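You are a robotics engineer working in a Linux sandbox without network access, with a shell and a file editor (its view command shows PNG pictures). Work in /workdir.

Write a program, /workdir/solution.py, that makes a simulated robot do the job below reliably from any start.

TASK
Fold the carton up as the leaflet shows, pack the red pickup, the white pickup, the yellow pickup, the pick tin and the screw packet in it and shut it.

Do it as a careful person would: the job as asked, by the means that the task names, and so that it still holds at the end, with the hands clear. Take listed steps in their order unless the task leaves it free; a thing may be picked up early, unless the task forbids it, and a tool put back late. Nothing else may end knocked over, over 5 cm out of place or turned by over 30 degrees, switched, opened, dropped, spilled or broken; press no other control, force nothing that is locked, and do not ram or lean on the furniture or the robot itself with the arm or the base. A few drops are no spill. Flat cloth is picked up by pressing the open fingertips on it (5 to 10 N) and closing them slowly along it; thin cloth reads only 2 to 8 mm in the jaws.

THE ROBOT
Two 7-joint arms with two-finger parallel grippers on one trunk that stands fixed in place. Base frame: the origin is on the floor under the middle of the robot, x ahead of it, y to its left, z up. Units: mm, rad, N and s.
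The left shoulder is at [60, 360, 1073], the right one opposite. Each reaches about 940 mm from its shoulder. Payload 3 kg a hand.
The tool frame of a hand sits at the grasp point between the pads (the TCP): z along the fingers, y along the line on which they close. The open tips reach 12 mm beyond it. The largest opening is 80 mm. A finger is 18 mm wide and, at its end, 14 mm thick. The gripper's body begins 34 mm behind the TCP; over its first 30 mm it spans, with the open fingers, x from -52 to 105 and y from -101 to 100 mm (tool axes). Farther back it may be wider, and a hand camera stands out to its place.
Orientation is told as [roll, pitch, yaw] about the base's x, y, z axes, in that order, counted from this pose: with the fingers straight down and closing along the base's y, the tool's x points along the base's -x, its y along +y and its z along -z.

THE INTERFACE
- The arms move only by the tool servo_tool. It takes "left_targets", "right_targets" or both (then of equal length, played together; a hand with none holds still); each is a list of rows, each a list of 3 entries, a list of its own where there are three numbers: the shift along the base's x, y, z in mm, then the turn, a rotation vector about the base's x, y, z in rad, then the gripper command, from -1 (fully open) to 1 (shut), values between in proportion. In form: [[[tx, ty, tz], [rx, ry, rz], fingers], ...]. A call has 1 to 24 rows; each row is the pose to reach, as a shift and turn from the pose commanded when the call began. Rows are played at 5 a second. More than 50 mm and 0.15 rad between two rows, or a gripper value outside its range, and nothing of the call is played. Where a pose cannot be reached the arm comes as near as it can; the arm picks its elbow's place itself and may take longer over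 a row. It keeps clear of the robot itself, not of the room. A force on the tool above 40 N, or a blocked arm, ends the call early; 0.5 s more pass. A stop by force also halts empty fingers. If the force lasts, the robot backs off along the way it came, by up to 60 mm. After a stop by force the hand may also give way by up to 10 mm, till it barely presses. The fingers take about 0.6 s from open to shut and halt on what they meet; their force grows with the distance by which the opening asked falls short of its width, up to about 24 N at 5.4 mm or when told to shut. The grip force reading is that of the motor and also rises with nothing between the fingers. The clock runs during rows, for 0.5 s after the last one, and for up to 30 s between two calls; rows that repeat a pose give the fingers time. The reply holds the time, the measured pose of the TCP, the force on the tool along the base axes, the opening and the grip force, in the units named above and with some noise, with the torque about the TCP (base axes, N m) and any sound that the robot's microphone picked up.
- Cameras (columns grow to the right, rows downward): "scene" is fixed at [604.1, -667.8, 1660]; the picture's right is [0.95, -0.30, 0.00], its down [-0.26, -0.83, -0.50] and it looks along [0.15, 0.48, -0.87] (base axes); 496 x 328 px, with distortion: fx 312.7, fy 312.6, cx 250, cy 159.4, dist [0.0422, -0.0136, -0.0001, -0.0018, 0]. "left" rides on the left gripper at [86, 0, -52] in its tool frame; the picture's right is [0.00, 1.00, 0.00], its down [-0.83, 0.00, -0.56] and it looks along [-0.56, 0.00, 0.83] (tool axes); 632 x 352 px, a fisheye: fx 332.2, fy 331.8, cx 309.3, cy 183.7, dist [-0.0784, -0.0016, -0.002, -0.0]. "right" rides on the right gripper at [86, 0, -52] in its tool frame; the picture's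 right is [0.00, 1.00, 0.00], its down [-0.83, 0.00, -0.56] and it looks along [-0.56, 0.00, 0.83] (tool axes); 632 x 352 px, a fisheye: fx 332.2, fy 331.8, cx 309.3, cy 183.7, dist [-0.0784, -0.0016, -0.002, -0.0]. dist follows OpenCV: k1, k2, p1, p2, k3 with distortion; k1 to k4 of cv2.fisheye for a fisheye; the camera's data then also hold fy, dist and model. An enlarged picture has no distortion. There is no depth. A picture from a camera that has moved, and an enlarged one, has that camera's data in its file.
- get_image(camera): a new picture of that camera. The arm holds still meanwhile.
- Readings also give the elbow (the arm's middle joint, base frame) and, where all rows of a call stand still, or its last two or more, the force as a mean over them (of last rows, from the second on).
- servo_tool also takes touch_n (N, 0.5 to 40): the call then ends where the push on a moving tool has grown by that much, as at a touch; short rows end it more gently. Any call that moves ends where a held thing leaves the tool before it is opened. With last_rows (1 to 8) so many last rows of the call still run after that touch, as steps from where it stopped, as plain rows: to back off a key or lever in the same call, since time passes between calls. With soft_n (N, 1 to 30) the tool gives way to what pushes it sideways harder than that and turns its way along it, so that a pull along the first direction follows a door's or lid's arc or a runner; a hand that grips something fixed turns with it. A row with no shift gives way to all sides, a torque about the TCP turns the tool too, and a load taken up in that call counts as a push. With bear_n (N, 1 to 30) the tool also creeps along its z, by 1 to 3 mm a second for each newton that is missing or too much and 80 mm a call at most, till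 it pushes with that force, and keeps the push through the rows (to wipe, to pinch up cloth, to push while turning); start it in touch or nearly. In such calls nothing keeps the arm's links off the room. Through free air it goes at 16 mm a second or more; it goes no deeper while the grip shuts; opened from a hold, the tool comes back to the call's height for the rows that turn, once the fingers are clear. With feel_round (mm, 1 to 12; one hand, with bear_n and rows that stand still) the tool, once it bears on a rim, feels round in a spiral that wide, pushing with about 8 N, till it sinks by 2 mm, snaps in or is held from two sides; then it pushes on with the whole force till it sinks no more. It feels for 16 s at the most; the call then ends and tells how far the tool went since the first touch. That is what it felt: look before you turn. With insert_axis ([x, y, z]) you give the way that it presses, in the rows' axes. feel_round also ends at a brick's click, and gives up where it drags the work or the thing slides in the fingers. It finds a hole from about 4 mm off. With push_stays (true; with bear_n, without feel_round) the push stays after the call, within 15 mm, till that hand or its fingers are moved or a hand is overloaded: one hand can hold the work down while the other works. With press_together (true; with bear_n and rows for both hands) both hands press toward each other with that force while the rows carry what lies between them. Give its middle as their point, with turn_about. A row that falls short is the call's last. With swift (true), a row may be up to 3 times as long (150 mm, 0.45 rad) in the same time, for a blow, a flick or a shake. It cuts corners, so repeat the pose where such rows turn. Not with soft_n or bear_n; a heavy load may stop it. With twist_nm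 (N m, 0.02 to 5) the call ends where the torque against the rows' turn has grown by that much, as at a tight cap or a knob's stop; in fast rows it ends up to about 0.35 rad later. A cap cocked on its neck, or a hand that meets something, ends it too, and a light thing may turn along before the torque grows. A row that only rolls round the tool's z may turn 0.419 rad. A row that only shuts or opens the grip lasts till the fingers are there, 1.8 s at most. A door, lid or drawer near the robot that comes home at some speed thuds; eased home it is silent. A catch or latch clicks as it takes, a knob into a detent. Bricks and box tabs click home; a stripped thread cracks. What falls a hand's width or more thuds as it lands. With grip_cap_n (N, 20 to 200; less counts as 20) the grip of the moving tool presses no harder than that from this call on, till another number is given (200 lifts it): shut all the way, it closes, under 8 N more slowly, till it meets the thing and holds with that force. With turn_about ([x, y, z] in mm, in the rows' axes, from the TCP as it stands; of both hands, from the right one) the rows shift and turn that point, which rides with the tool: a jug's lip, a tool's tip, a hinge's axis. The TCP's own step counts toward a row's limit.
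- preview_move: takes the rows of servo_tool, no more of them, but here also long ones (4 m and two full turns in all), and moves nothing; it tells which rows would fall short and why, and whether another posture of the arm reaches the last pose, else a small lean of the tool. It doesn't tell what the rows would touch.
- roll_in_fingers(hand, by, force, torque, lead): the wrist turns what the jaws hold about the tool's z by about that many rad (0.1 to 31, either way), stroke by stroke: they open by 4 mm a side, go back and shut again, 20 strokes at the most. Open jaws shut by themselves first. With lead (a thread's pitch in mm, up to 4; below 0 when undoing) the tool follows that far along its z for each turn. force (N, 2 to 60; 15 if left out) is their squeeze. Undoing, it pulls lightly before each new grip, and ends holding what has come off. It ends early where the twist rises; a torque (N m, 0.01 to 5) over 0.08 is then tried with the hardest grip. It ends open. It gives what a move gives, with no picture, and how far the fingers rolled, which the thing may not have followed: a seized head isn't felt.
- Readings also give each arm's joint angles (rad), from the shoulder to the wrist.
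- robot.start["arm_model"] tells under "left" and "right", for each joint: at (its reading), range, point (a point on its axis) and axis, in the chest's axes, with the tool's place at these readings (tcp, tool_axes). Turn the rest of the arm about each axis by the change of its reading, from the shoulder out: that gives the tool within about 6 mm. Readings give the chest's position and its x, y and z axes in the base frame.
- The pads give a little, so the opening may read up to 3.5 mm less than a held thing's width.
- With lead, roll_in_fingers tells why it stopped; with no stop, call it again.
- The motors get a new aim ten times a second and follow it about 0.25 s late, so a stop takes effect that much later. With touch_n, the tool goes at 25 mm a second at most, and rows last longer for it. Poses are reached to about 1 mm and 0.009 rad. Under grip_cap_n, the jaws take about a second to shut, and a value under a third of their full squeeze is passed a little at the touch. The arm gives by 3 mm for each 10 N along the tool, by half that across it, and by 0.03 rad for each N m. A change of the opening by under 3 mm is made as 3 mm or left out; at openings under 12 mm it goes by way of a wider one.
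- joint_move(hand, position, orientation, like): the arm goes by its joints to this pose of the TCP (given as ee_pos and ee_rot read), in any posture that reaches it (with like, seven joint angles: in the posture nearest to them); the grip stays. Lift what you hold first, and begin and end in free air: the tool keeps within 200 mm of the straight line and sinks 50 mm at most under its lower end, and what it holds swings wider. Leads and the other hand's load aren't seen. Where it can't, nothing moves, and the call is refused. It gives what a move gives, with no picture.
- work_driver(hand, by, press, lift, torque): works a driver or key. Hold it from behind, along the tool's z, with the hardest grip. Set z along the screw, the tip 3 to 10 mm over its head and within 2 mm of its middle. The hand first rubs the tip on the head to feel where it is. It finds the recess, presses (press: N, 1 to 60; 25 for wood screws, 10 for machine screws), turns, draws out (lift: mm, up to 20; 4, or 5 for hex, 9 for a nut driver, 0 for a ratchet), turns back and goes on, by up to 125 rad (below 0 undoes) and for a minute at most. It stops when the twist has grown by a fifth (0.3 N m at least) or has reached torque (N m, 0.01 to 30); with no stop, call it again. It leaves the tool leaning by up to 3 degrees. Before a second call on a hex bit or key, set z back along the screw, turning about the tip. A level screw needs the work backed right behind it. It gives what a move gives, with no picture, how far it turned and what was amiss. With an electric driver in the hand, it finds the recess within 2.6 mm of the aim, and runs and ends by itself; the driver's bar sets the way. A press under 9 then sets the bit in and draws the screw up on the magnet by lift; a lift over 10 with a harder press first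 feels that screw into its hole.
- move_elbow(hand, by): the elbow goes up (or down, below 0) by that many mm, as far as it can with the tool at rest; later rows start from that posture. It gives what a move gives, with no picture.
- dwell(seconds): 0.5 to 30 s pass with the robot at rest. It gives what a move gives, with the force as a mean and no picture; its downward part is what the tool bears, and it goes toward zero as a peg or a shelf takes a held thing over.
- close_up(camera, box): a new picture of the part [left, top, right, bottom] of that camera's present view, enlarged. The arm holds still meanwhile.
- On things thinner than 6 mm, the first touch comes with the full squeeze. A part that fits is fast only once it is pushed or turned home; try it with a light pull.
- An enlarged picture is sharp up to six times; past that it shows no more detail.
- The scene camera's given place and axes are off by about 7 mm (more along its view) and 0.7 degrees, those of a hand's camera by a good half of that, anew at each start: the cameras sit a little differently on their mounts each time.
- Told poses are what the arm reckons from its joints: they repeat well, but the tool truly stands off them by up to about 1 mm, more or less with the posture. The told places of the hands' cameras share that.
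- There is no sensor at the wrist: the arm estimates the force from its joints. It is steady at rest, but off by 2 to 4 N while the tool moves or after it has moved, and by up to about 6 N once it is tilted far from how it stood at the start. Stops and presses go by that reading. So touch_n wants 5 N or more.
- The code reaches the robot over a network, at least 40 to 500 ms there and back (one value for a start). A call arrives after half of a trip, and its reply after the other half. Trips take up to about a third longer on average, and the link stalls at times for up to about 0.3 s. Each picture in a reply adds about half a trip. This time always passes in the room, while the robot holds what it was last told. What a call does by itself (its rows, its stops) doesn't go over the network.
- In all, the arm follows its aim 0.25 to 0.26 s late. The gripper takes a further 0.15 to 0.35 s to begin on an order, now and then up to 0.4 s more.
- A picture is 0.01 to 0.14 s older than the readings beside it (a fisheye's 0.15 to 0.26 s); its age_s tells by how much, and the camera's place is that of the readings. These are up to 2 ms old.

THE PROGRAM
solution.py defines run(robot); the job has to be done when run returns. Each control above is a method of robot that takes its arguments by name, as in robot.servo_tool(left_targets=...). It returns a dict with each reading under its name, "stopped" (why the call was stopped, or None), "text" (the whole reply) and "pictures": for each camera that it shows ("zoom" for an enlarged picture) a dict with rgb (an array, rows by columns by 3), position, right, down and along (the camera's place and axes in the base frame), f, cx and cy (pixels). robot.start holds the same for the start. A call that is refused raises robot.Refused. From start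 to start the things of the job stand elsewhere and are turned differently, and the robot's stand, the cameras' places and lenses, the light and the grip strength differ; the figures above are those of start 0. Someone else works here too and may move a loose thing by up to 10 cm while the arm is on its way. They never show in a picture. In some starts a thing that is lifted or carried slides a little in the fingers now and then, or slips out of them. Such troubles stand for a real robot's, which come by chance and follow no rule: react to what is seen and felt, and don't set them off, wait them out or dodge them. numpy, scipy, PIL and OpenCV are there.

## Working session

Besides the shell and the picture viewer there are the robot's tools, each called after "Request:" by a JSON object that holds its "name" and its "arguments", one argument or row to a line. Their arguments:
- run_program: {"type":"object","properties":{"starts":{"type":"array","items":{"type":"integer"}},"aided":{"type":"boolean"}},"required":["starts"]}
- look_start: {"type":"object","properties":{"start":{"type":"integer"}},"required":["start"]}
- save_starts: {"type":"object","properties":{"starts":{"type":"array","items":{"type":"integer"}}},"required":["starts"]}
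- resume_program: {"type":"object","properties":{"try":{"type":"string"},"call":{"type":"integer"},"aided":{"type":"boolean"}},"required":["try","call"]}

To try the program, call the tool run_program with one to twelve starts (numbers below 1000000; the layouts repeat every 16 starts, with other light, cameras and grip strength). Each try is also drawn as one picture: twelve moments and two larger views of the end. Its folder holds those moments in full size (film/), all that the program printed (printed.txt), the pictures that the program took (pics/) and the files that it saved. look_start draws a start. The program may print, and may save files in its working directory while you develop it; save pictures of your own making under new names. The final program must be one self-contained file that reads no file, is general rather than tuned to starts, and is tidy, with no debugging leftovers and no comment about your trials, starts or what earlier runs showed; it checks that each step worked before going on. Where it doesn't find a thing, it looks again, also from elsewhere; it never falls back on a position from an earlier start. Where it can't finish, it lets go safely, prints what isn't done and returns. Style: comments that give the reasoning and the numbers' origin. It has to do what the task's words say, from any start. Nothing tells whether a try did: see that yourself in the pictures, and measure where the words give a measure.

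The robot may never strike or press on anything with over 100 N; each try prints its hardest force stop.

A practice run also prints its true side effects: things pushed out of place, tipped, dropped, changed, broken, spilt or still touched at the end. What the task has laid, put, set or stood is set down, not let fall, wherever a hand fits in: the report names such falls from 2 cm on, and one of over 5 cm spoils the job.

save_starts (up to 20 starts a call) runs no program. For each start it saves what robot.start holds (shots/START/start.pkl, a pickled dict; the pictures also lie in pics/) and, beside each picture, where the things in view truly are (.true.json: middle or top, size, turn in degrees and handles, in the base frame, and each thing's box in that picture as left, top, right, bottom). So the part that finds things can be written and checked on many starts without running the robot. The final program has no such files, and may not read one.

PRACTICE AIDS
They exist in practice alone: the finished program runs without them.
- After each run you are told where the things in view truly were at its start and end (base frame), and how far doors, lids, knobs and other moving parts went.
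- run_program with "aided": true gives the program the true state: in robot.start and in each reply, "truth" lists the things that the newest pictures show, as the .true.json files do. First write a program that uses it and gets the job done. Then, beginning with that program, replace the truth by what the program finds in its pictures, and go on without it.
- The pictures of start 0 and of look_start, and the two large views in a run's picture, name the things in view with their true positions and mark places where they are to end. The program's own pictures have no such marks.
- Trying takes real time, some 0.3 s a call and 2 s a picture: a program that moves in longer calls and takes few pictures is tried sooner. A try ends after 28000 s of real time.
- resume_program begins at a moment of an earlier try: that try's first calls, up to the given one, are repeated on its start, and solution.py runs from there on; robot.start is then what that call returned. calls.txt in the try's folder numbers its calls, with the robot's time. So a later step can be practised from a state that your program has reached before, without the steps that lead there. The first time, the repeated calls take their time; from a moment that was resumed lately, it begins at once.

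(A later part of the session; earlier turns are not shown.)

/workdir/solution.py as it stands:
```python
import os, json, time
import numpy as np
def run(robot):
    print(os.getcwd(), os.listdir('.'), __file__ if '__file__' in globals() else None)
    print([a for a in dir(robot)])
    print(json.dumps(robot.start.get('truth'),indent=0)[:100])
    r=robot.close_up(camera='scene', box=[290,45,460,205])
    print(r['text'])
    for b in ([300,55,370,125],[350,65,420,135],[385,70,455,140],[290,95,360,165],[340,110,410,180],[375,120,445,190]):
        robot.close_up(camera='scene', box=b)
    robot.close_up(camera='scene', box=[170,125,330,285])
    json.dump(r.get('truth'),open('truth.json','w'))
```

```bash
cd /workdir; ls runs/002_start5 runs/002_start5/pics; cat runs/002_start5/calls.txt; python3 -c "
from PIL import Image
import glob
for f in sorted(glob.glob('runs/002_start5/pics/*.png')): print(f, Image.open(f).size)
import json
for t in json.load(open('runs/002_start5/truth.json')): print(t)
"
```

```text
runs/002_start5:
calls.txt
film
film.png
pics
printed.txt
solution.py
truth.json

runs/002_start5/pics:
000_left.json
000_left.png
000_right.json
000_right.png
000_scene.json
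000_scene.png
001_zoom.json
001_zoom.png
002_zoom.json
002_zoom.png
003_zoom.json
003_zoom.png
004_zoom.json
004_zoom.png
005_zoom.json
005_zoom.png
006_zoom.json
006_zoom.png
007_zoom.json
007_zoom.png
008_zoom.json
008_zoom.png
1 0.1 s close_up
2 0.4 s close_up
3 0.7 s close_up
4 0.9 s close_up
5 1.2 s close_up
6 1.5 s close_up
7 1.7 s close_up
8 2.0 s close_up
runs/002_start5/pics/000_left.png (632, 352)
runs/002_start5/pics/000_right.png (632, 352)
runs/002_start5/pics/000_scene.png (496, 328)
runs/002_start5/pics/001_zoom.png (496, 324)
runs/002_start5/pics/002_zoom.png (496, 324)
runs/002_start5/pics/003_zoom.png (496, 324)
runs/002_start5/pics/004_zoom.png (496, 324)
runs/002_start5/pics/005_zoom.png (496, 324)
runs/002_start5/pics/006_zoom.png (496, 324)
runs/002_start5/pics/007_zoom.png (496, 324)
runs/002_start5/pics/008_zoom.png (496, 324)
{'name': 'carton', 'centre': [711.0, -220.0, 741.0], 'size': [173.0, 173.0, 3.0], 'yaw': 172.0, 'tilt': 0, 'foot_top_z': [740.0, 743.0]}
{'name': 'red pickup', 'centre': [826.0, 85.0, 758.0], 'size': [80.0, 20.0, 17.0], 'yaw': -105.0, 'tilt': 0, 'foot_top_z': [749.0, 766.0]}
{'name': 'carton inside', 'top': [711.0, -221.0, 743.0], 'size': [146.0, 136.0], 'yaw': 172.0}
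{'name': 'white pickup', 'centre': [769.0, 97.0, 758.0], 'size': [80.0, 20.0, 17.0], 'yaw': -114.0, 'tilt': 0, 'foot_top_z': [749.0, 766.0]}
{'name': 'yellow pickup', 'centre': [711.0, 108.0, 758.0], 'size': [80.0, 20.0, 17.0], 'yaw': -107.0, 'tilt': 0, 'foot_top_z': [749.0, 766.0]}
{'name': 'pick tin', 'centre': [656.0, 176.0, 757.0], 'size': [47.0, 47.0, 16.0], 'yaw': -99.0, 'tilt': 0, 'foot_top_z': [749.0, 765.0]}
{'name': 'screw packet', 'centre': [630.0, 100.0, 757.0], 'size': [52.0, 36.0, 16.0], 'yaw': -115.0, 'tilt': 0, 'foot_top_z': [749.0, 765.0]}
{'name': 'grey t-shirt', 'centre': [715.0, 356.0, 781.0], 'corners': [[701.0, 243.0, 769.0], [855.0, 354.0, 742.0], [720.0, 475.0, 747.0], [575.0, 398.0, 752.0]], 'top_z': 881.0, 'own_corners': [[579.0, 400.0, 742.0], [715.0, 374.0, 741.0], [629.0, 279.0, 743.0], [645.0, 434.0, 741.0]], 'lies_open': 0.13, 'neck': [854.0, 347.0, 749.0]}
{'name': 'carton right side', 'centre': [601.0, -204.0, 741.0], 'moves': 'turns', 'axis': [0.14, 0.99, 0.0], 'pivot': [625.0, -207.0, 741.0], 'now': 0.0, 'shut_open': [90.0, 0.0]}
{'name': 'carton right front ear', 'centre': [617.0, -93.0, 741.0], 'handles': [[625.0, -71.0, 741.0]], 'moves': 'turns', 'axis': [0.99, -0.14, 0.0], 'pivot': [612.0, -122.0, 741.0], 'now': -0.0, 'shut_open': [90.0, 0.0]}
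{'name': 'packing board', 'centre': [724.0, 110.0, 744.0], 'size': [170.0, 280.0, 9.0], 'yaw': -109.0, 'tilt': 0, 'foot_top_z': [740.0, 749.0]}
{'name': 'carton front wall', 'centre': [727.0, -110.0, 741.0], 'moves': 'turns', 'axis': [0.99, -0.14, 0.0], 'pivot': [723.0, -134.0, 741.0], 'now': -0.0, 'shut_open': [90.0, 0.0]}
{'name': 'carton right back ear', 'centre': [585.0, -314.0, 741.0], 'handles': [[587.0, -335.0, 741.0]], 'moves': 'turns', 'axis': [-0.99, 0.14, 0.0], 'pivot': [589.0, -286.0, 741.0], 'now': 0.0, 'shut_open': [90.0, 0.0]}
{'name': 'carton wall top', 'centre': [731.0, -82.0, 741.0], 'moves': 'turns', 'axis': [0.99, -0.14, 0.0], 'pivot': [730.0, -85.0, 741.0], 'now': -0.0, 'shut_open': [90.0, 0.0]}
{'name': 'carton inner wall', 'centre': [735.0, -55.0, 741.0], 'handles': [[737.0, -39.0, 741.0]], 'moves': 'turns', 'axis': [0.99, -0.14, 0.0], 'pivot': [731.0, -79.0, 741.0], 'now': 0.0, 'shut_open': [90.0, 0.0]}
{'name': 'carton back wall', 'centre': [695.0, -330.0, 741.0], 'moves': 'turns', 'axis': [-0.99, 0.14, 0.0], 'pivot': [699.0, -305.0, 741.0], 'now': -0.0, 'shut_open': [90.0, 0.0]}
```

```bash
cd /workdir; python3 -c "
from PIL import Image
import numpy as np
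ims=[np.array(Image.open(f'runs/002_start5/pics/00{i}_zoom.png').convert('RGB')) for i in range(1,9)]
ims.append(ims[0]*0)
Image.fromarray(np.vstack([np.hstack(ims[i*3:i*3+3]) for i in range(3)])).save('v/a.png')
"
```

```text
(no output)
```

View /workdir/v/a.png

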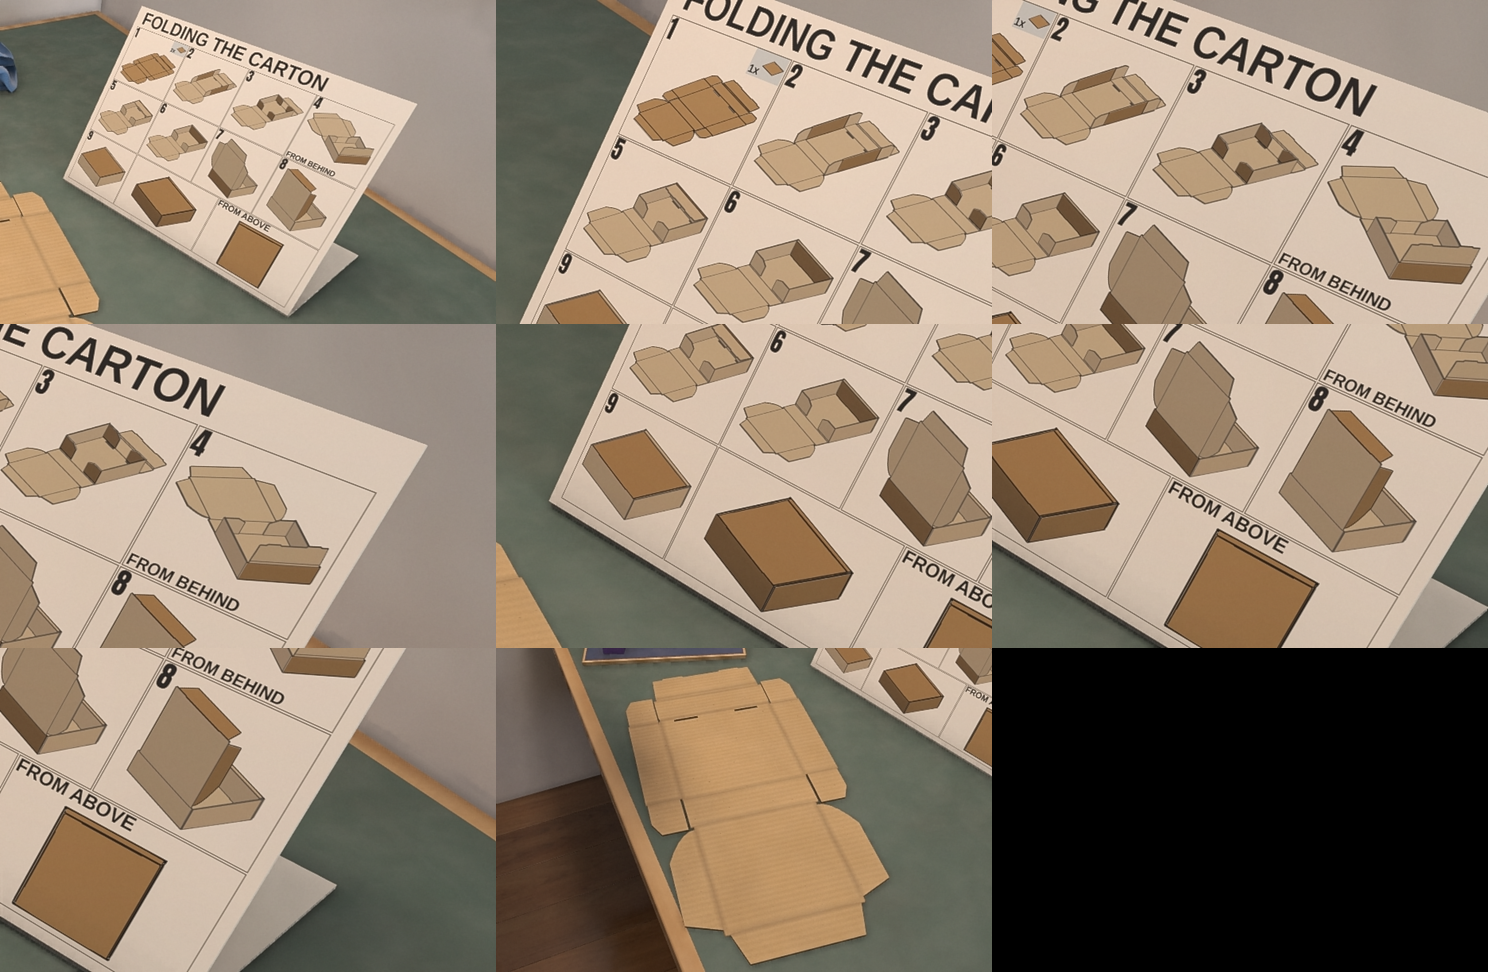

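```bash
cd /workdir; cat > lib0.py <<'E'
import json, time, pickle, math
import numpy as np, cv2
from scipy.spatial.transform import Rotation as Rot
R0=np.diag([-1.,1.,-1.])
def rot_of(rpy): return Rot.from_euler('xyz',rpy).as_matrix()@R0
def rpy_of(R): return Rot.from_matrix(R@R0).as_euler('xyz')
def rv(v): return Rot.from_rotvec(v).as_matrix()
def Rz(d): return rv([0,0,math.radians(d)])
def Ry(d): return rv([0,math.radians(d),0])
def Rx(d): return rv([math.radians(d),0,0])
class Bot:
    def __init__(s,robot):
        s.r=robot; s.last=robot.start; s.p={}; s.R={}; s.g={}; s.truth={}
        for h in('left','right'):
            s.sync(h); s.g[h]=1-s.last[h+'_grip_width']/40
        s.note(robot.start)
    def note(s,r):
        s.last=r
        for t in r.get('truth') or []: s.truth[t['name']]=t
    def sync(s,h):
        s.p[h]=np.array(s.last[h+'_ee_pos'],float); s.R[h]=rot_of(s.last[h+'_ee_rot'])
    def go(s,h,p=None,R=None,g=None,v=40,w=0.12,**kw):
        p=s.p[h] if p is None else np.array(p,float); R=s.R[h] if R is None else R; g=s.g[h] if g is None else g
        d=p-s.p[h]; a=Rot.from_matrix(R@s.R[h].T).as_rotvec()
        n=max(1,int(np.ceil(max(np.linalg.norm(d)/v,np.linalg.norm(a)/w))))
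        i=0
        while i<n:
            m=min(24,n-i)
            rows=[[list(d*k/n),list(a*k/n),g] for k in range(1,m+1)]
            r=s.r.servo_tool(**{h+'_targets':rows},**kw); s.note(r); i+=m
            s.g[h]=g
            if r['stopped']: s.sync(h); return r
            s.p[h]=s.p[h]+d*m/n; s.R[h]=rv(a*m/n)@s.R[h]
        return r
E
cat lib0.py > solution.py; cat >> solution.py <<'E'
def run(robot):
    b=Bot(robot)
    t=time.time()
    r=b.go('left',[560,350,1100]); print(r['text'],list(r['pictures']),time.time()-t)
    out=[]
    for p in ([790,-220,1000],[790,-120,900],[790,-300,900],[790,-480,900]):
        r=b.go('right',p,Ry(20)@R0); 
        r=robot.get_image(camera='right'); b.note(r); out.append(r['pictures']['right'])
        print(r['text'][:200],time.time()-t)
    pickle.dump(out,open('pics.pkl','wb'))
    json.dump(b.truth,open('truth.json','w'))
E
```

```text
(no output)
```

Request:
{"name": "run_program", "arguments": {
  "starts": [14],
  "aided": true
}}

```text
start 14: the program ran to its end; ended at 10 s after 9 calls; force stops 0; side effects: none; picture: runs/003_start14/film.png
truly, at the start (base frame, mm): carton middle [752.0, -220.0, 741.0], turned -179.0 degrees; red pickup middle [594.0, 105.0, 758.0], turned 90.0 degrees; carton inside top [752.0, -222.0, 743.0], turned -179.0 degrees; white pickup middle [653.0, 109.0, 758.0], turned 81.0 degrees; yellow pickup middle [711.0, 113.0, 758.0], turned 88.0 degrees; pick tin middle [782.0, 62.0, 757.0], turned 96.0 degrees; screw packet middle [787.0, 142.0, 757.0], turned 80.0 degrees; carton right side middle [641.0, -223.0, 741.0], turned to 0.0 degrees (shut 90.0, open 0.0); grey t-shirt middle [715.0, 356.0, 781.0], its own corners (two of the hem, then the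 upper outer ends) [[579.0, 400.0, 742.0], [715.0, 374.0, 741.0], [629.0, 279.0, 743.0], [645.0, 434.0, 741.0]], the middle of its top edge [854.0, 347.0, 749.0], 13% lying open; carton right back ear middle [644.0, -333.0, 741.0], turned to 0.0 degrees (shut 90.0, open 0.0); carton right front ear middle [638.0, -110.0, 741.0], turned to -0.0 degrees (shut 90.0, open 0.0); packing board middle [700.0, 108.0, 744.0], turned 86.0 degrees; carton back wall middle [755.0, -331.0, 741.0], turned to -0.0 degrees (shut 90.0, open 0.0); carton right lid wing middle [657.0, -443.0, 741.0], turned to 0.0 degrees (shut 90.0, open 0.0); carton front wall middle [749.0, -109.0, 741.0], turned to -0.0 degrees (shut 90.0, open 0.0); carton wall top middle [749.0, -81.0, 741.0], turned to -0.0 degrees (shut 90.0, open 0.0)
truly, at the end (base frame, mm): carton middle [752.0, -220.0, 741.0], turned -179.0 degrees; red pickup middle [594.0, 105.0, 758.0], turned 90.0 degrees; carton inside top [752.0, -222.0, 743.0], turned -179.0 degrees; white pickup middle [653.0, 109.0, 758.0], turned 81.0 degrees; yellow pickup middle [711.0, 113.0, 758.0], turned 88.0 degrees; pick tin middle [782.0, 62.0, 757.0], turned 96.0 degrees; screw packet middle [787.0, 142.0, 757.0], turned 80.0 degrees; carton lid flap middle [760.0, -539.0, 741.0], turned to 0.0 degrees (shut 90.0, open 0.0); carton lid middle [758.0, -437.0, 741.0], turned to 0.0 degrees (shut 90.0, open 0.0); carton left lid wing middle [859.0, -438.0, 741.0], turned to 0.0 degrees (shut 90.0, open 0.0); carton right lid wing middle [657.0, -443.0, 741.0], turned to 0.0 degrees (shut 90.0, open 0.0); carton back wall middle [755.0, -331.0, 741.0], turned to -0.0 degrees (shut 90.0, open 0.0); carton left back ear middle [866.0, -328.0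, 741.0], turned to 0.0 degrees (shut 90.0, open 0.0); carton right back ear middle [644.0, -333.0, 741.0], turned to 0.0 degrees (shut 90.0, open 0.0); grey t-shirt middle [715.0, 356.0, 781.0], its own corners (two of the hem, then the upper outer ends) [[579.0, 400.0, 742.0], [715.0, 374.0, 741.0], [629.0, 279.0, 743.0], [645.0, 434.0, 741.0]], the middle of its top edge [854.0, 347.0, 749.0], 13% lying open; carton left side middle [863.0, -217.0, 741.0], turned to 0.0 degrees (shut 90.0, open 0.0)
truly, parts that move: carton right side turns from 90 (shut) to 0 (open) degrees: 0 at the start, 0 to 0 on the way, 0 at the end; carton right back ear turns from 90 (shut) to 0 (open) degrees: 0 at the start, 0 to 0 on the way, 0 at the end; carton right front ear turns from 90 (shut) to 0 (open) degrees: -0 at the start, -0 to -0 on the way, -0 at the end; carton back wall turns from 90 (shut) to 0 (open) degrees: -0 at the start, -0 to -0 on the way, -0 at the end; carton right lid wing turns from 90 (shut) to 0 (open) degrees: 0 at the start, 0 to 0 on the way, 0 at the end; carton front wall turns from 90 (shut) to 0 (open) degrees: -0 at the start, -0 to -0 on the way, -0 at the end; carton wall top turns from 90 (shut) to 0 (open) degrees: -0 at the start, -0 to -0 on the way, -0 at the end; carton inner wall turns from 90 (shut) to 0 (open) degrees: 0 at the start, 0 to 0 on the way, 0 at the end
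clock: 1.2
left_ee_pos: [560.0, 350.4, 1099.8]
left_ee_rot: [-0.002, -0.002, -0.001]
left_contact_force: [0.2, 0.4, 1.2]
left_wrist_torque: [0.16, -0.27, 0.26]
left_grip_width: 79.9
left_grasp_force: 0.0
left_joint angles: [0.051, -0.164, -0.03, 2.182, -0.003, 1.122, 0.019]
left_elbow: [90.1, 361.0, 1398.0]
right_ee_pos: [537.4, -230.3, 1012.8]
right_ee_rot: [0.0, 0.0, 0.0]
right_contact_force: [1.6, 0.0, 0.3]
right_wrist_torque: [0.01, 0.05, 0.0]
right_grip_width: 79.9
right_grasp_force: 0.1
right_joint angles: [0.175, -0.086, 0.091, 2.33, 0.009, 0.899, 0.258]
right_elbow: [113.0, -342.9, 1395.1]
left joints allow a turn about the tool's z of: [3.665, -2.094]
chest position: [0.1, -0.0, 1073.2]
chest axes: [[1.0, 0.0, -0.0001], [0.0, 1.0, 0.0001], [0.0001, -0.0001, 1.0]] [] 0.6827089786529541
taken 2.9467833042144775
taken 4.7147746086120605
taken 6.354342699050903
taken 8.12718391418457
```

```bash
cd /workdir; cat > vis.py <<'E'
import numpy as np, cv2
def project(pic,P):
    P=np.asarray(P,float); d=P-pic['position']
    x=d@pic['right']; y=d@pic['down']; z=d@pic['along']
    fy=pic.get('fy',pic['f']); k=pic.get('dist'); m=pic.get('model')
    if m=='fisheye':
        r=np.hypot(x,y); th=np.arctan2(r,z); t2=th*th
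        s=th*(1+t2*(k[0]+t2*(k[1]+t2*(k[2]+t2*k[3]))))/np.maximum(r,1e-9)
        u,v=x*s,y*s
    else:
        u,v=x/z,y/z
        if k is not None:
            r2=u*u+v*v; s=1+r2*(k[0]+r2*(k[1]+r2*k[4]))
            u,v=u*s+2*k[2]*u*v+k[3]*(r2+2*u*u), v*s+k[2]*(r2+2*v*v)+2*k[3]*u*v
    return np.stack([u*pic['f']+pic['cx'],v*fy+pic['cy']],-1)
def ortho(pic,c,yaw,xr,yr,z,res):
    a=np.radians(yaw); ex=np.array([np.cos(a),np.sin(a),0]); ey=np.array([-np.sin(a),np.cos(a),0])
    X,Y=np.meshgrid(np.arange(*xr,res),np.arange(yr[1],yr[0],-res))
    P=np.array([c[0],c[1],z])+X[...,None]*ex+Y[...,None]*ey
    uv=project(pic,P).astype(np.float32)
    return cv2.remap(pic['rgb'],uv[...,0],uv[...,1],cv2.INTER_CUBIC)
E
python3 -c "
import pickle,json,numpy as np
from vis import *
from PIL import Image
T=json.load(open('runs/003_start14/truth.json'))
c=np.array(T['carton']['centre']); a=np.radians(1.4)
R=np.array([[np.cos(a),np.sin(a),0],[-np.sin(a),np.cos(a),0],[0,0,1]])
for n,t in T.items():
    if 'pivot' in t: print(n,'c',(R@(t['centre']-c)).round(1),'piv',(R@(t['pivot']-c)).round(1),t['axis'],[(R@(h-c)).round(1) for h in t.get('handles',[])],t['shut_open'])
ps=pickle.load(open('runs/003_start14/pics.pkl','rb'))
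Image.fromarray(np.vstack([np.hstack([p['rgb'] for p in ps[:2]]),np.hstack([p['rgb'] for p in ps[2:]])])).save('v/a.png')
"
```

```text
carton right side c [-111.    -0.3    0. ] piv [-86.    0.1   0. ] [-0.03, 1.0, 0.0] [] [90.0, 0.0]
carton right back ear c [-110.7 -110.3    0. ] piv [-111.1  -83.3    0. ] [-1.0, -0.03, 0.0] [array([-106.2, -131.4,    0. ])] [90.0, 0.0]
carton right front ear c [-111.3  112.8    0. ] piv [-112.    82.8    0. ] [1.0, 0.03, 0.0] [array([-106.7,  134.6,    0. ])] [90.0, 0.0]
carton back wall c [   0.3 -111.     0. ] piv [ -0.1 -87.    0. ] [-1.0, -0.03, 0.0] [] [90.0, 0.0]
carton right lid wing c [-100.4 -220.6    0. ] piv [ -81.3 -217.1    0. ] [-0.03, 1.0, 0.0] [array([-114.7, -232.3,    0. ])] [90.0, 0.0]
carton front wall c [ -0.3 111.    0. ] piv [ 0.1 87.   0. ] [1.0, 0.03, 0.0] [] [90.0, 0.0]
carton wall top c [  0.4 139.    0. ] piv [  0.3 136.    0. ] [1.0, 0.03, 0.0] [] [90.0, 0.0]
carton inner wall c [1.00e-01 1.67e+02 0.00e+00] piv [  0.5 142.    0. ] [1.0, 0.03, 0.0] [array([  0.5, 183. ,   0. ])] [90.0, 0.0]
carton left side c [111.    0.3   0. ] piv [87.  -0.1  0. ] [0.03, -1.0, 0.0] [] [90.0, 0.0]
carton left back ear c [ 111.3 -110.8    0. ] piv [112.  -82.8   0. ] [-1.0, -0.03, 0.0] [array([ 101.8, -131.5,    0. ])] [90.0, 0.0]
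carton left front ear c [110.8 112.3   0. ] piv [112.1  83.3   0. ] [1.0, 0.03, 0.0] [array([101.3, 135.6,   0. ])] [90.0, 0.0]
carton lid c [   0.7 -217.1    0. ] piv [   0.7 -136.1    0. ] [-1.0, -0.03, 0.0] [] [90.0, 0.0]
carton left lid wing c [ 101.6 -220.5    0. ] piv [  82.7 -217.1    0. ] [0.03, -1.0, 0.0] [array([ 115.4, -231.9,    0. ])] [90.0, 0.0]
carton lid flap c [ 2.000e-01 -3.191e+02  0.000e+00] piv [   0.7 -298.1    0. ] [-1.0, -0.03, 0.0] [array([   0.9, -331.1,    0. ])] [90.0, 0.0]
```

View /workdir/v/a.png

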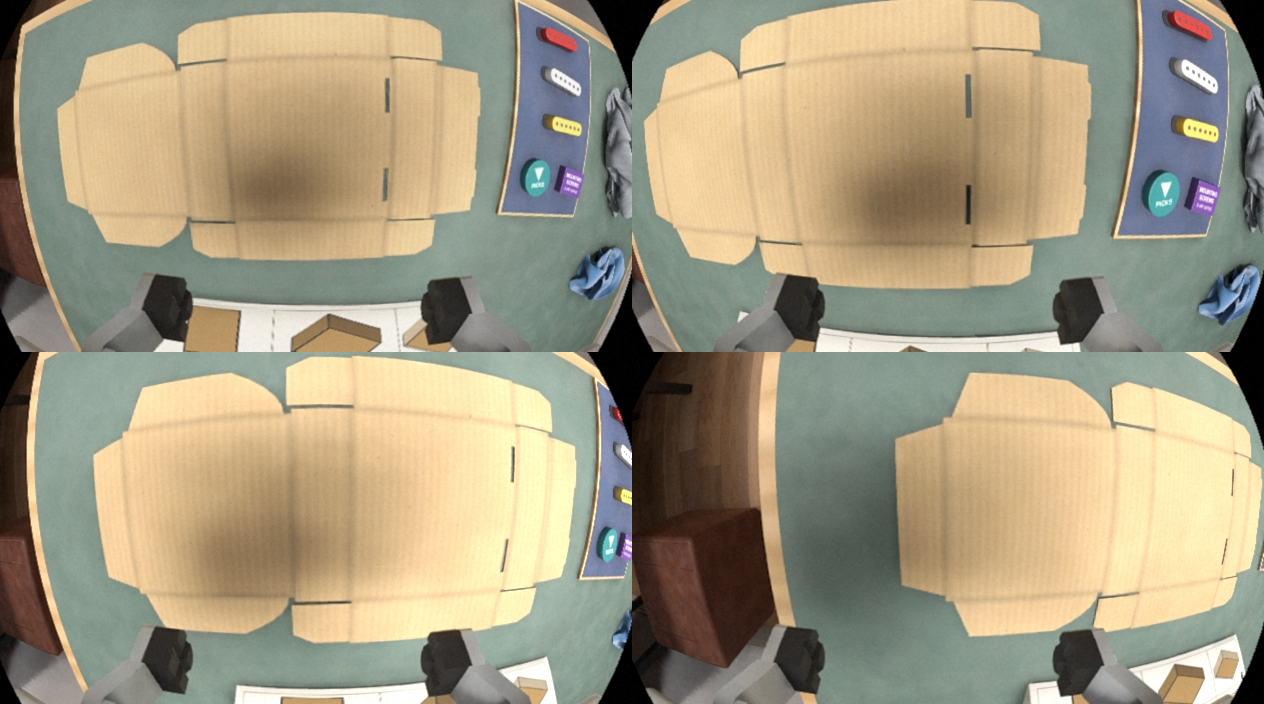

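```bash
cd /workdir; python3 -c "
import pickle,json,numpy as np,cv2
from vis import *
from PIL import Image
ps=pickle.load(open('runs/003_start14/pics.pkl','rb'))
o=[]
for p,yr in ((ps[1],(-150,210)),(ps[2],(-360,0))):
    im=ortho(p,[752,-220],1.4,(-150,150),yr,742.5,0.4)
    for x in range(-140,150,20):
        u=int((x+150)/.4); cv2.line(im,(u,0),(u,8),(255,0,0)); cv2.putText(im,str(x),(u-12,20),0,.35,(255,0,0))
    for y in range(yr[0]//20*20+20,yr[1],20):
        v=int((yr[1]-y)/.4); cv2.line(im,(0,v),(8,v),(255,0,0)); cv2.putText(im,str(y),(10,v+3),0,.35,(255,0,0))
    o.append(im)
Image.fromarray(np.hstack(o)).save('v/a.png')
"
```

```text
(no output)
```

View /workdir/v/a.png

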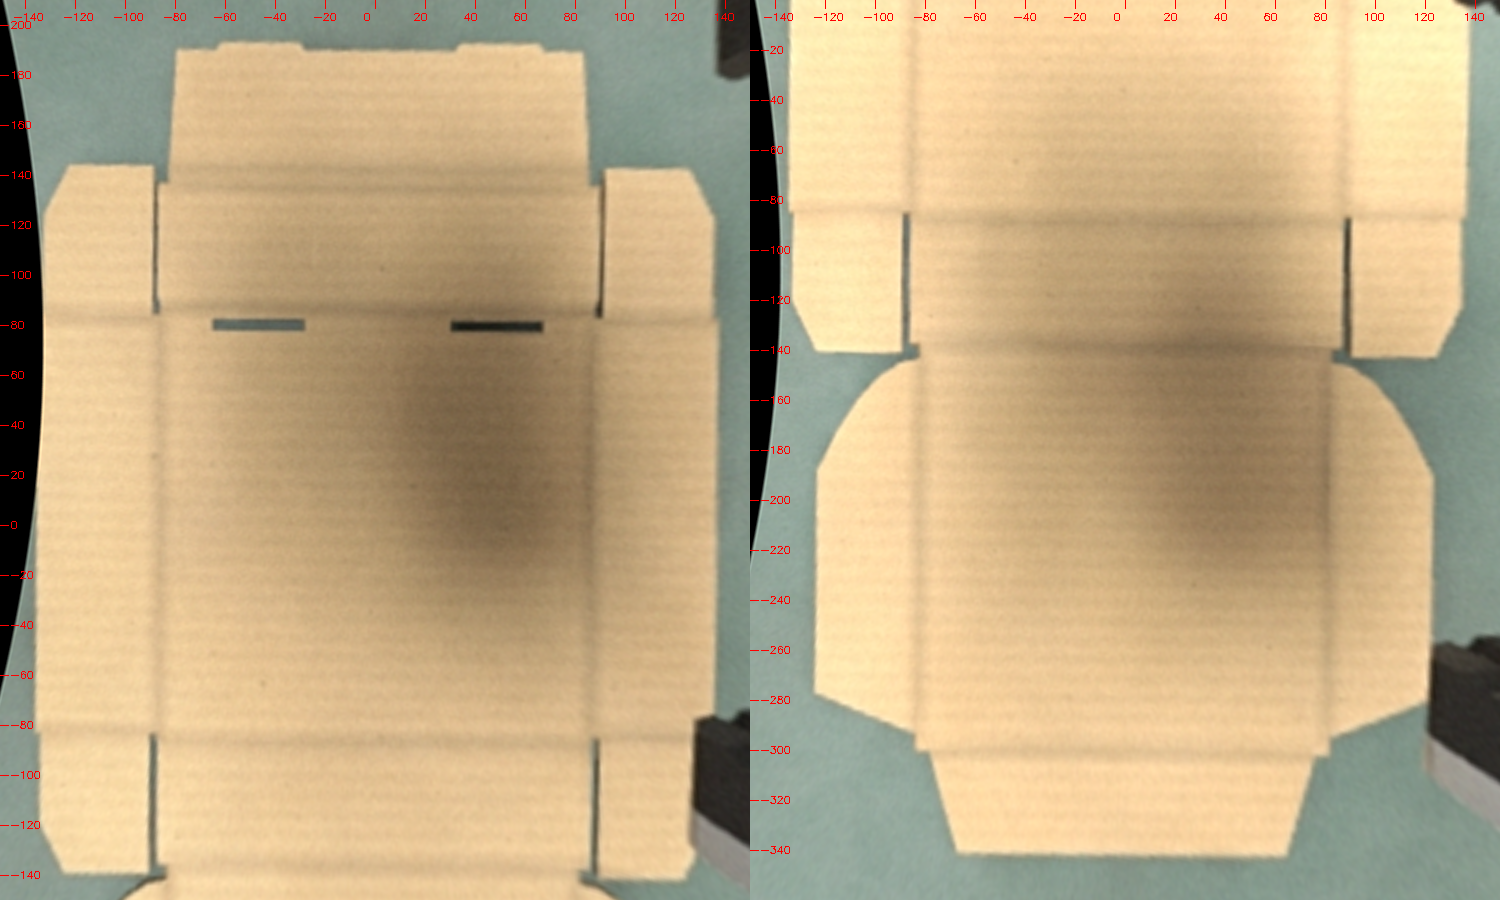

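```bash
cd /workdir; cat lib0.py vis.py > solution.py; cat >> solution.py <<'E'
def run(robot):
    b=Bot(robot)
    b.go('left',[560,400,1100])
    sc=robot.start['pictures']['scene']; C=sc['position']
    p=np.array([600,-330,1150.]); d=p-C; d/=np.linalg.norm(d)
    out=[]
    def shot(q,half):
        u,v=project(sc,q); r=robot.close_up(camera='scene',box=[int(u-half*1.5),int(v-half),int(u+half*1.5),int(v+half)]); out.append((r['pictures']['zoom'],b.p['right'],b.R['right']))
    for R,g in ((Rx(-45)@R0,-1),(Rx(-45)@R0,1),(Rx(-45)@Rz(90)@R0,-1),(Rx(-45)@Rz(90)@R0,1)):
        r=b.go('right',p,R,g); b.go('right'); r=b.go('right');print(r['right_ee_pos'],r['right_ee_rot'],r['right_grip_width'])
        shot(p-R[:,2]*60,80); shot(p-R[:,2]*15,30)
    pickle.dump(out,open('pics.pkl','wb'))
E
```

```text
(no output)
```

Request:
{"name": "run_program", "arguments": {
  "starts": [5]
}}

```text
start 5: the program crashed; ended at 6 s after 5 calls; force stops 0; side effects: none; picture: runs/004_start5/film.png
truly, at the start (base frame, mm): carton middle [711.0, -220.0, 741.0], turned 172.0 degrees; red pickup middle [826.0, 85.0, 758.0], turned -105.0 degrees; carton inside top [711.0, -221.0, 743.0], turned 172.0 degrees; white pickup middle [769.0, 97.0, 758.0], turned -114.0 degrees; yellow pickup middle [711.0, 108.0, 758.0], turned -107.0 degrees; pick tin middle [656.0, 176.0, 757.0], turned -99.0 degrees; screw packet middle [630.0, 100.0, 757.0], turned -115.0 degrees; grey t-shirt middle [715.0, 356.0, 781.0], its own corners (two of the hem, then the upper outer ends) [[579.0, 400.0, 742.0], [715.0, 374.0, 741.0], [629.0, 279.0, 743.0], [645.0, 434.0, 741.0]], the middle of its top edge [854.0, 347.0, 749.0], 13% lying open; carton right side middle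 [601.0, -204.0, 741.0], turned to 0.0 degrees (shut 90.0, open 0.0); carton right front ear middle [617.0, -93.0, 741.0], turned to -0.0 degrees (shut 90.0, open 0.0); packing board middle [724.0, 110.0, 744.0], turned -109.0 degrees; carton front wall middle [727.0, -110.0, 741.0], turned to -0.0 degrees (shut 90.0, open 0.0); carton right back ear middle [585.0, -314.0, 741.0], turned to 0.0 degrees (shut 90.0, open 0.0); carton wall top middle [731.0, -82.0, 741.0], turned to -0.0 degrees (shut 90.0, open 0.0); carton inner wall middle [735.0, -55.0, 741.0], turned to 0.0 degrees (shut 90.0, open 0.0); carton back wall middle [695.0, -330.0, 741.0], turned to -0.0 degrees (shut 90.0, open 0.0)
truly, at the end (base frame, mm): carton middle [711.0, -220.0, 741.0], turned 172.0 degrees; red pickup middle [826.0, 85.0, 758.0], turned -105.0 degrees; carton inside top [711.0, -221.0, 743.0], turned 172.0 degrees; white pickup middle [769.0, 97.0, 758.0], turned -114.0 degrees; yellow pickup middle [711.0, 108.0, 758.0], turned -107.0 degrees; pick tin middle [656.0, 176.0, 757.0], turned -99.0 degrees; screw packet middle [630.0, 100.0, 757.0], turned -115.0 degrees; grey t-shirt middle [715.0, 356.0, 781.0], its own corners (two of the hem, then the upper outer ends) [[579.0, 400.0, 742.0], [715.0, 374.0, 741.0], [629.0, 279.0, 743.0], [645.0, 434.0, 741.0]], the middle of its top edge [854.0, 347.0, 749.0], 13% lying open; carton right back ear middle [585.0, -314.0, 741.0], turned to 0.0 degrees (shut 90.0, open 0.0); carton back wall middle [695.0, -330.0, 741.0], turned to -0.0 degrees (shut 90.0, open 0.0); carton right lid wing middle [580.0, -424.0, 741.0], turned to 0.0 degrees (shut 90.0, open 0.0); carton right side middle [601.0, -204.0, 741.0], turned to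 0.0 degrees (shut 90.0, open 0.0); carton lid middle [680.0, -435.0, 741.0], turned to 0.0 degrees (shut 90.0, open 0.0)
truly, parts that move: carton right side turns from 90 (shut) to 0 (open) degrees: 0 at the start, 0 to 0 on the way, 0 at the end; carton right front ear turns from 90 (shut) to 0 (open) degrees: -0 at the start, -0 to -0 on the way, -0 at the end; carton front wall turns from 90 (shut) to 0 (open) degrees: -0 at the start, -0 to -0 on the way, -0 at the end; carton right back ear turns from 90 (shut) to 0 (open) degrees: 0 at the start, 0 to 0 on the way, 0 at the end; carton wall top turns from 90 (shut) to 0 (open) degrees: -0 at the start, -0 to -0 on the way, -0 at the end; carton inner wall turns from 90 (shut) to 0 (open) degrees: 0 at the start, 0 to 0 on the way, 0 at the end; carton back wall turns from 90 (shut) to 0 (open) degrees: -0 at the start, -0 to -0 on the way, -0 at the end; carton left side turns from 90 (shut) to 0 (open) degrees: 0 at the start, 0 to 0 on the way, 0 at the end
[600.0, -329.6, 1150.4] [-0.787, 0.002, 0.0] 79.9
Traceback (most recent call last):
  File "solution.py", line 66, in run
    shot(p-R[:,2]*60,80); shot(p-R[:,2]*15,30)
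    ~~~~^^^^^^^^^^^^^^^^
  File "solution.py", line 63, in shot
    u,v=project(sc,q); r=robot.close_up(camera='scene',box=[int(u-half*1.5),int(v-half),int(u+half*1.5),int(v+half)]); out.append((r['pictures']['zoom'],b.p['right'],b.R['right']))
                         ~~~~~~~~~~~~~~^^^^^^^^^^^^^^^^^^^^^^^^^^^^^^^^^^^^^^^^^^^^^^^^^^^^^^^^^^^^^^^^^^^^^^^^^^^^^^
Refused: -54 is not a number from 0 to 328
```

```bash
cd /workdir; sed -i 's/p=np.array(\[600,-330,1150.\])/p=np.array([600,-480,950.])/' solution.py
```

```text
(no output)
```

Request:
{"name": "run_program", "arguments": {
  "starts": [5],
  "aided": true
}}

```text
start 5: the program ran to its end; ended at 21 s after 21 calls; force stops 0; side effects: none; picture: runs/005_start5/film.png
truly, at the start (base frame, mm): carton middle [711.0, -220.0, 741.0], turned 172.0 degrees; red pickup middle [826.0, 85.0, 758.0], turned -105.0 degrees; carton inside top [711.0, -221.0, 743.0], turned 172.0 degrees; white pickup middle [769.0, 97.0, 758.0], turned -114.0 degrees; yellow pickup middle [711.0, 108.0, 758.0], turned -107.0 degrees; pick tin middle [656.0, 176.0, 757.0], turned -99.0 degrees; screw packet middle [630.0, 100.0, 757.0], turned -115.0 degrees; grey t-shirt middle [715.0, 356.0, 781.0], its own corners (two of the hem, then the upper outer ends) [[579.0, 400.0, 742.0], [715.0, 374.0, 741.0], [629.0, 279.0, 743.0], [645.0, 434.0, 741.0]], the middle of its top edge [854.0, 347.0, 749.0], 13% lying open; carton right side middle [601.0, -204.0, 741.0], turned to 0.0 degrees (shut 90.0, open 0.0); carton right front ear middle [617.0, -93.0, 741.0], turned to -0.0 degrees (shut 90.0, open 0.0); packing board middle [724.0, 110.0, 744.0], turned -109.0 degrees; carton front wall middle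 [727.0, -110.0, 741.0], turned to -0.0 degrees (shut 90.0, open 0.0); carton right back ear middle [585.0, -314.0, 741.0], turned to 0.0 degrees (shut 90.0, open 0.0); carton wall top middle [731.0, -82.0, 741.0], turned to -0.0 degrees (shut 90.0, open 0.0); carton inner wall middle [735.0, -55.0, 741.0], turned to 0.0 degrees (shut 90.0, open 0.0); carton back wall middle [695.0, -330.0, 741.0], turned to -0.0 degrees (shut 90.0, open 0.0)
truly, at the end (base frame, mm): carton middle [711.0, -220.0, 741.0], turned 172.0 degrees; red pickup middle [826.0, 85.0, 758.0], turned -105.0 degrees; carton inside top [711.0, -221.0, 743.0], turned 172.0 degrees; white pickup middle [769.0, 97.0, 758.0], turned -114.0 degrees; yellow pickup middle [711.0, 108.0, 758.0], turned -107.0 degrees; pick tin middle [656.0, 176.0, 757.0], turned -99.0 degrees; screw packet middle [630.0, 100.0, 757.0], turned -115.0 degrees; carton right lid wing middle [580.0, -424.0, 741.0], turned to 0.0 degrees (shut 90.0, open 0.0); carton lid flap middle [666.0, -535.0, 741.0], turned to 0.0 degrees (shut 90.0, open 0.0); carton lid middle [680.0, -435.0, 741.0], turned to 0.0 degrees (shut 90.0, open 0.0); carton right back ear middle [585.0, -314.0, 741.0], turned to 0.0 degrees (shut 90.0, open 0.0); carton back wall middle [695.0, -330.0, 741.0], turned to -0.0 degrees (shut 90.0, open 0.0); carton left lid wing middle [780.0, -452.0, 741.0], turned to 0.0 degrees (shut 90.0, open 0.0); carton left back ear middle [805.0, -345.0, 741.0], turned to 0.0 degrees (shut 90.0, open 0.0); carton right side middle [601.0, -204.0, 741.0], turned to 0.0 degrees (shut 90.0, open 0.0); grey t-shirt middle [715.0, 356.0, 781.0], its own corners (two of the hem, then the upper outer ends) [[579.0, 400.0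, 742.0], [715.0, 374.0, 741.0], [629.0, 279.0, 743.0], [645.0, 434.0, 741.0]], the middle of its top edge [854.0, 347.0, 749.0], 13% lying open
truly, parts that move: carton right side turns from 90 (shut) to 0 (open) degrees: 0 at the start, 0 to 0 on the way, 0 at the end; carton right front ear turns from 90 (shut) to 0 (open) degrees: -0 at the start, -0 to -0 on the way, -0 at the end; carton front wall turns from 90 (shut) to 0 (open) degrees: -0 at the start, -0 to -0 on the way, -0 at the end; carton right back ear turns from 90 (shut) to 0 (open) degrees: 0 at the start, 0 to 0 on the way, 0 at the end; carton wall top turns from 90 (shut) to 0 (open) degrees: -0 at the start, -0 to -0 on the way, -0 at the end; carton inner wall turns from 90 (shut) to 0 (open) degrees: 0 at the start, 0 to 0 on the way, 0 at the end; carton back wall turns from 90 (shut) to 0 (open) degrees: -0 at the start, -0 to -0 on the way, -0 at the end; carton left side turns from 90 (shut) to 0 (open) degrees: 0 at the start, 0 to 0 on the way, 0 at the end
[600.3, -479.5, 950.0] [-0.784, -0.002, 0.003] 79.9
[600.3, -479.5, 950.0] [-0.784, -0.002, 0.003] 0.0
[600.2, -479.6, 950.3] [0.002, 0.787, 1.573] 79.9
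[600.2, -479.6, 950.3] [0.002, 0.787, 1.573] 0.0
```

```bash
cd /workdir; python3 -c "
import pickle,json,numpy as np,cv2,glob
from vis import *
from PIL import Image
ps=pickle.load(open(sorted(glob.glob('runs/*'))[-1]+'/pics.pkl','rb'))
o=[]
for pic,p,R in ps:
    im=pic['rgb'].copy()
    uv=project(pic,[p,p+R[:,0]*10,p+R[:,1]*10,p+R[:,2]*10])
    for k,c in enumerate(((255,0,0),(0,255,0),(0,0,255))): cv2.line(im,tuple(uv[0].astype(int)),tuple(uv[k+1].astype(int)),c)
    o.append(im)
o.append(o[0]*0)
Image.fromarray(np.vstack([np.hstack(o[i*3:i*3+3]) for i in range(3)])).save('v/a.png')
"
```

```text
(no output)
```

View /workdir/v/a.png

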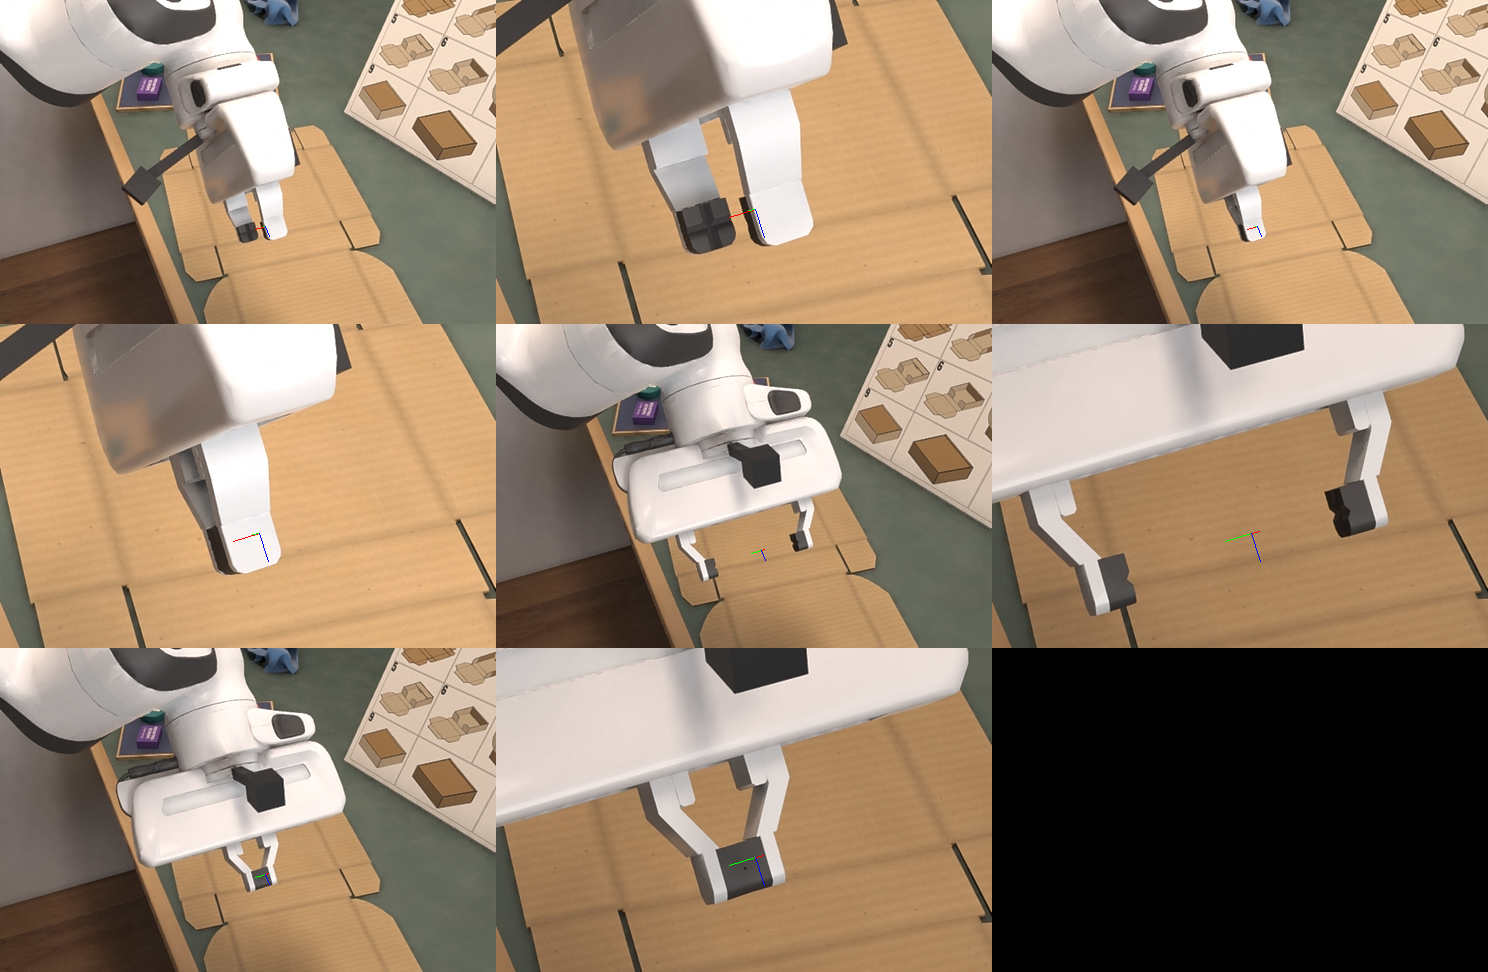

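```bash
cd /workdir; cat > dev.py <<'E'
def ang(b,*names):
    return ' '.join(f"{n[7:]}={t['now']:.0f}" for n,t in b.truth.items() if 'now' in t and (abs(t['now'])>0.4))+f" | c={b.truth['carton']['centre']} {b.truth['carton']['yaw']} t{b.truth['carton']['tilt']}"
def st(b,h,tag=''):
    r=b.last
    print(tag,r['clock'],r[h+'_ee_pos'],r[h+'_ee_rot'],'F',r[h+'_contact_force'],'w',r[h+'_grip_width'],r[h+'_grasp_force'],'STOP' if r['stopped'] else '',ang(b))
def G(w): return 1-w/40
E
cat lib0.py vis.py dev.py > solution.py; cat >> solution.py <<'E'
def run(robot):
    b=Bot(robot); h='right'
    c=np.array([752,-220,740.]); C=Rz(1.4)
    W=lambda x,y,z: c+C@np.array([x,y,z])
    R=C@Ry(-2)@Rz(90)@R0
    b.go(h,W(-108,0,60),R,G(62)); 
    b.note(robot.get_image(camera='right'))
    b.go(h,W(-108,0,22)); b.go(h); st(b,h,'above')
    r=b.go(h,W(-108,0,5),v=2,touch_n=8); st(b,h,'touch'); print(r['stopped'])
    b.go(h); b.go(h); st(b,h,'rest')
    r=b.go(h,b.p[h]-[0,0,3],v=2); st(b,h,'press')
    r=robot.close_up(camera='right',box=[150,150,480,352]); b.note(r)
    r=b.go(h,g=G(54)); b.go(h); st(b,h,'close')
    r=robot.close_up(camera='right',box=[150,150,480,352]); b.note(r)
    piv=b.p[h]+b.R[h]@np.array([0,0,10])+C@np.array([27+13,0,0])
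    p0=b.p[h].copy(); R1=b.R[h].copy()
    for a in (5,10,15,20,25):
        Q=C@Ry(a)@C.T
        b.go(h,piv+Q@(p0-piv),Q@R1,w=0.03); st(b,h,f'rot{a}')
    r=robot.close_up(camera='right',box=[150,150,480,352]); b.note(r);st(b,h)
E
```

```text
(no output)
```

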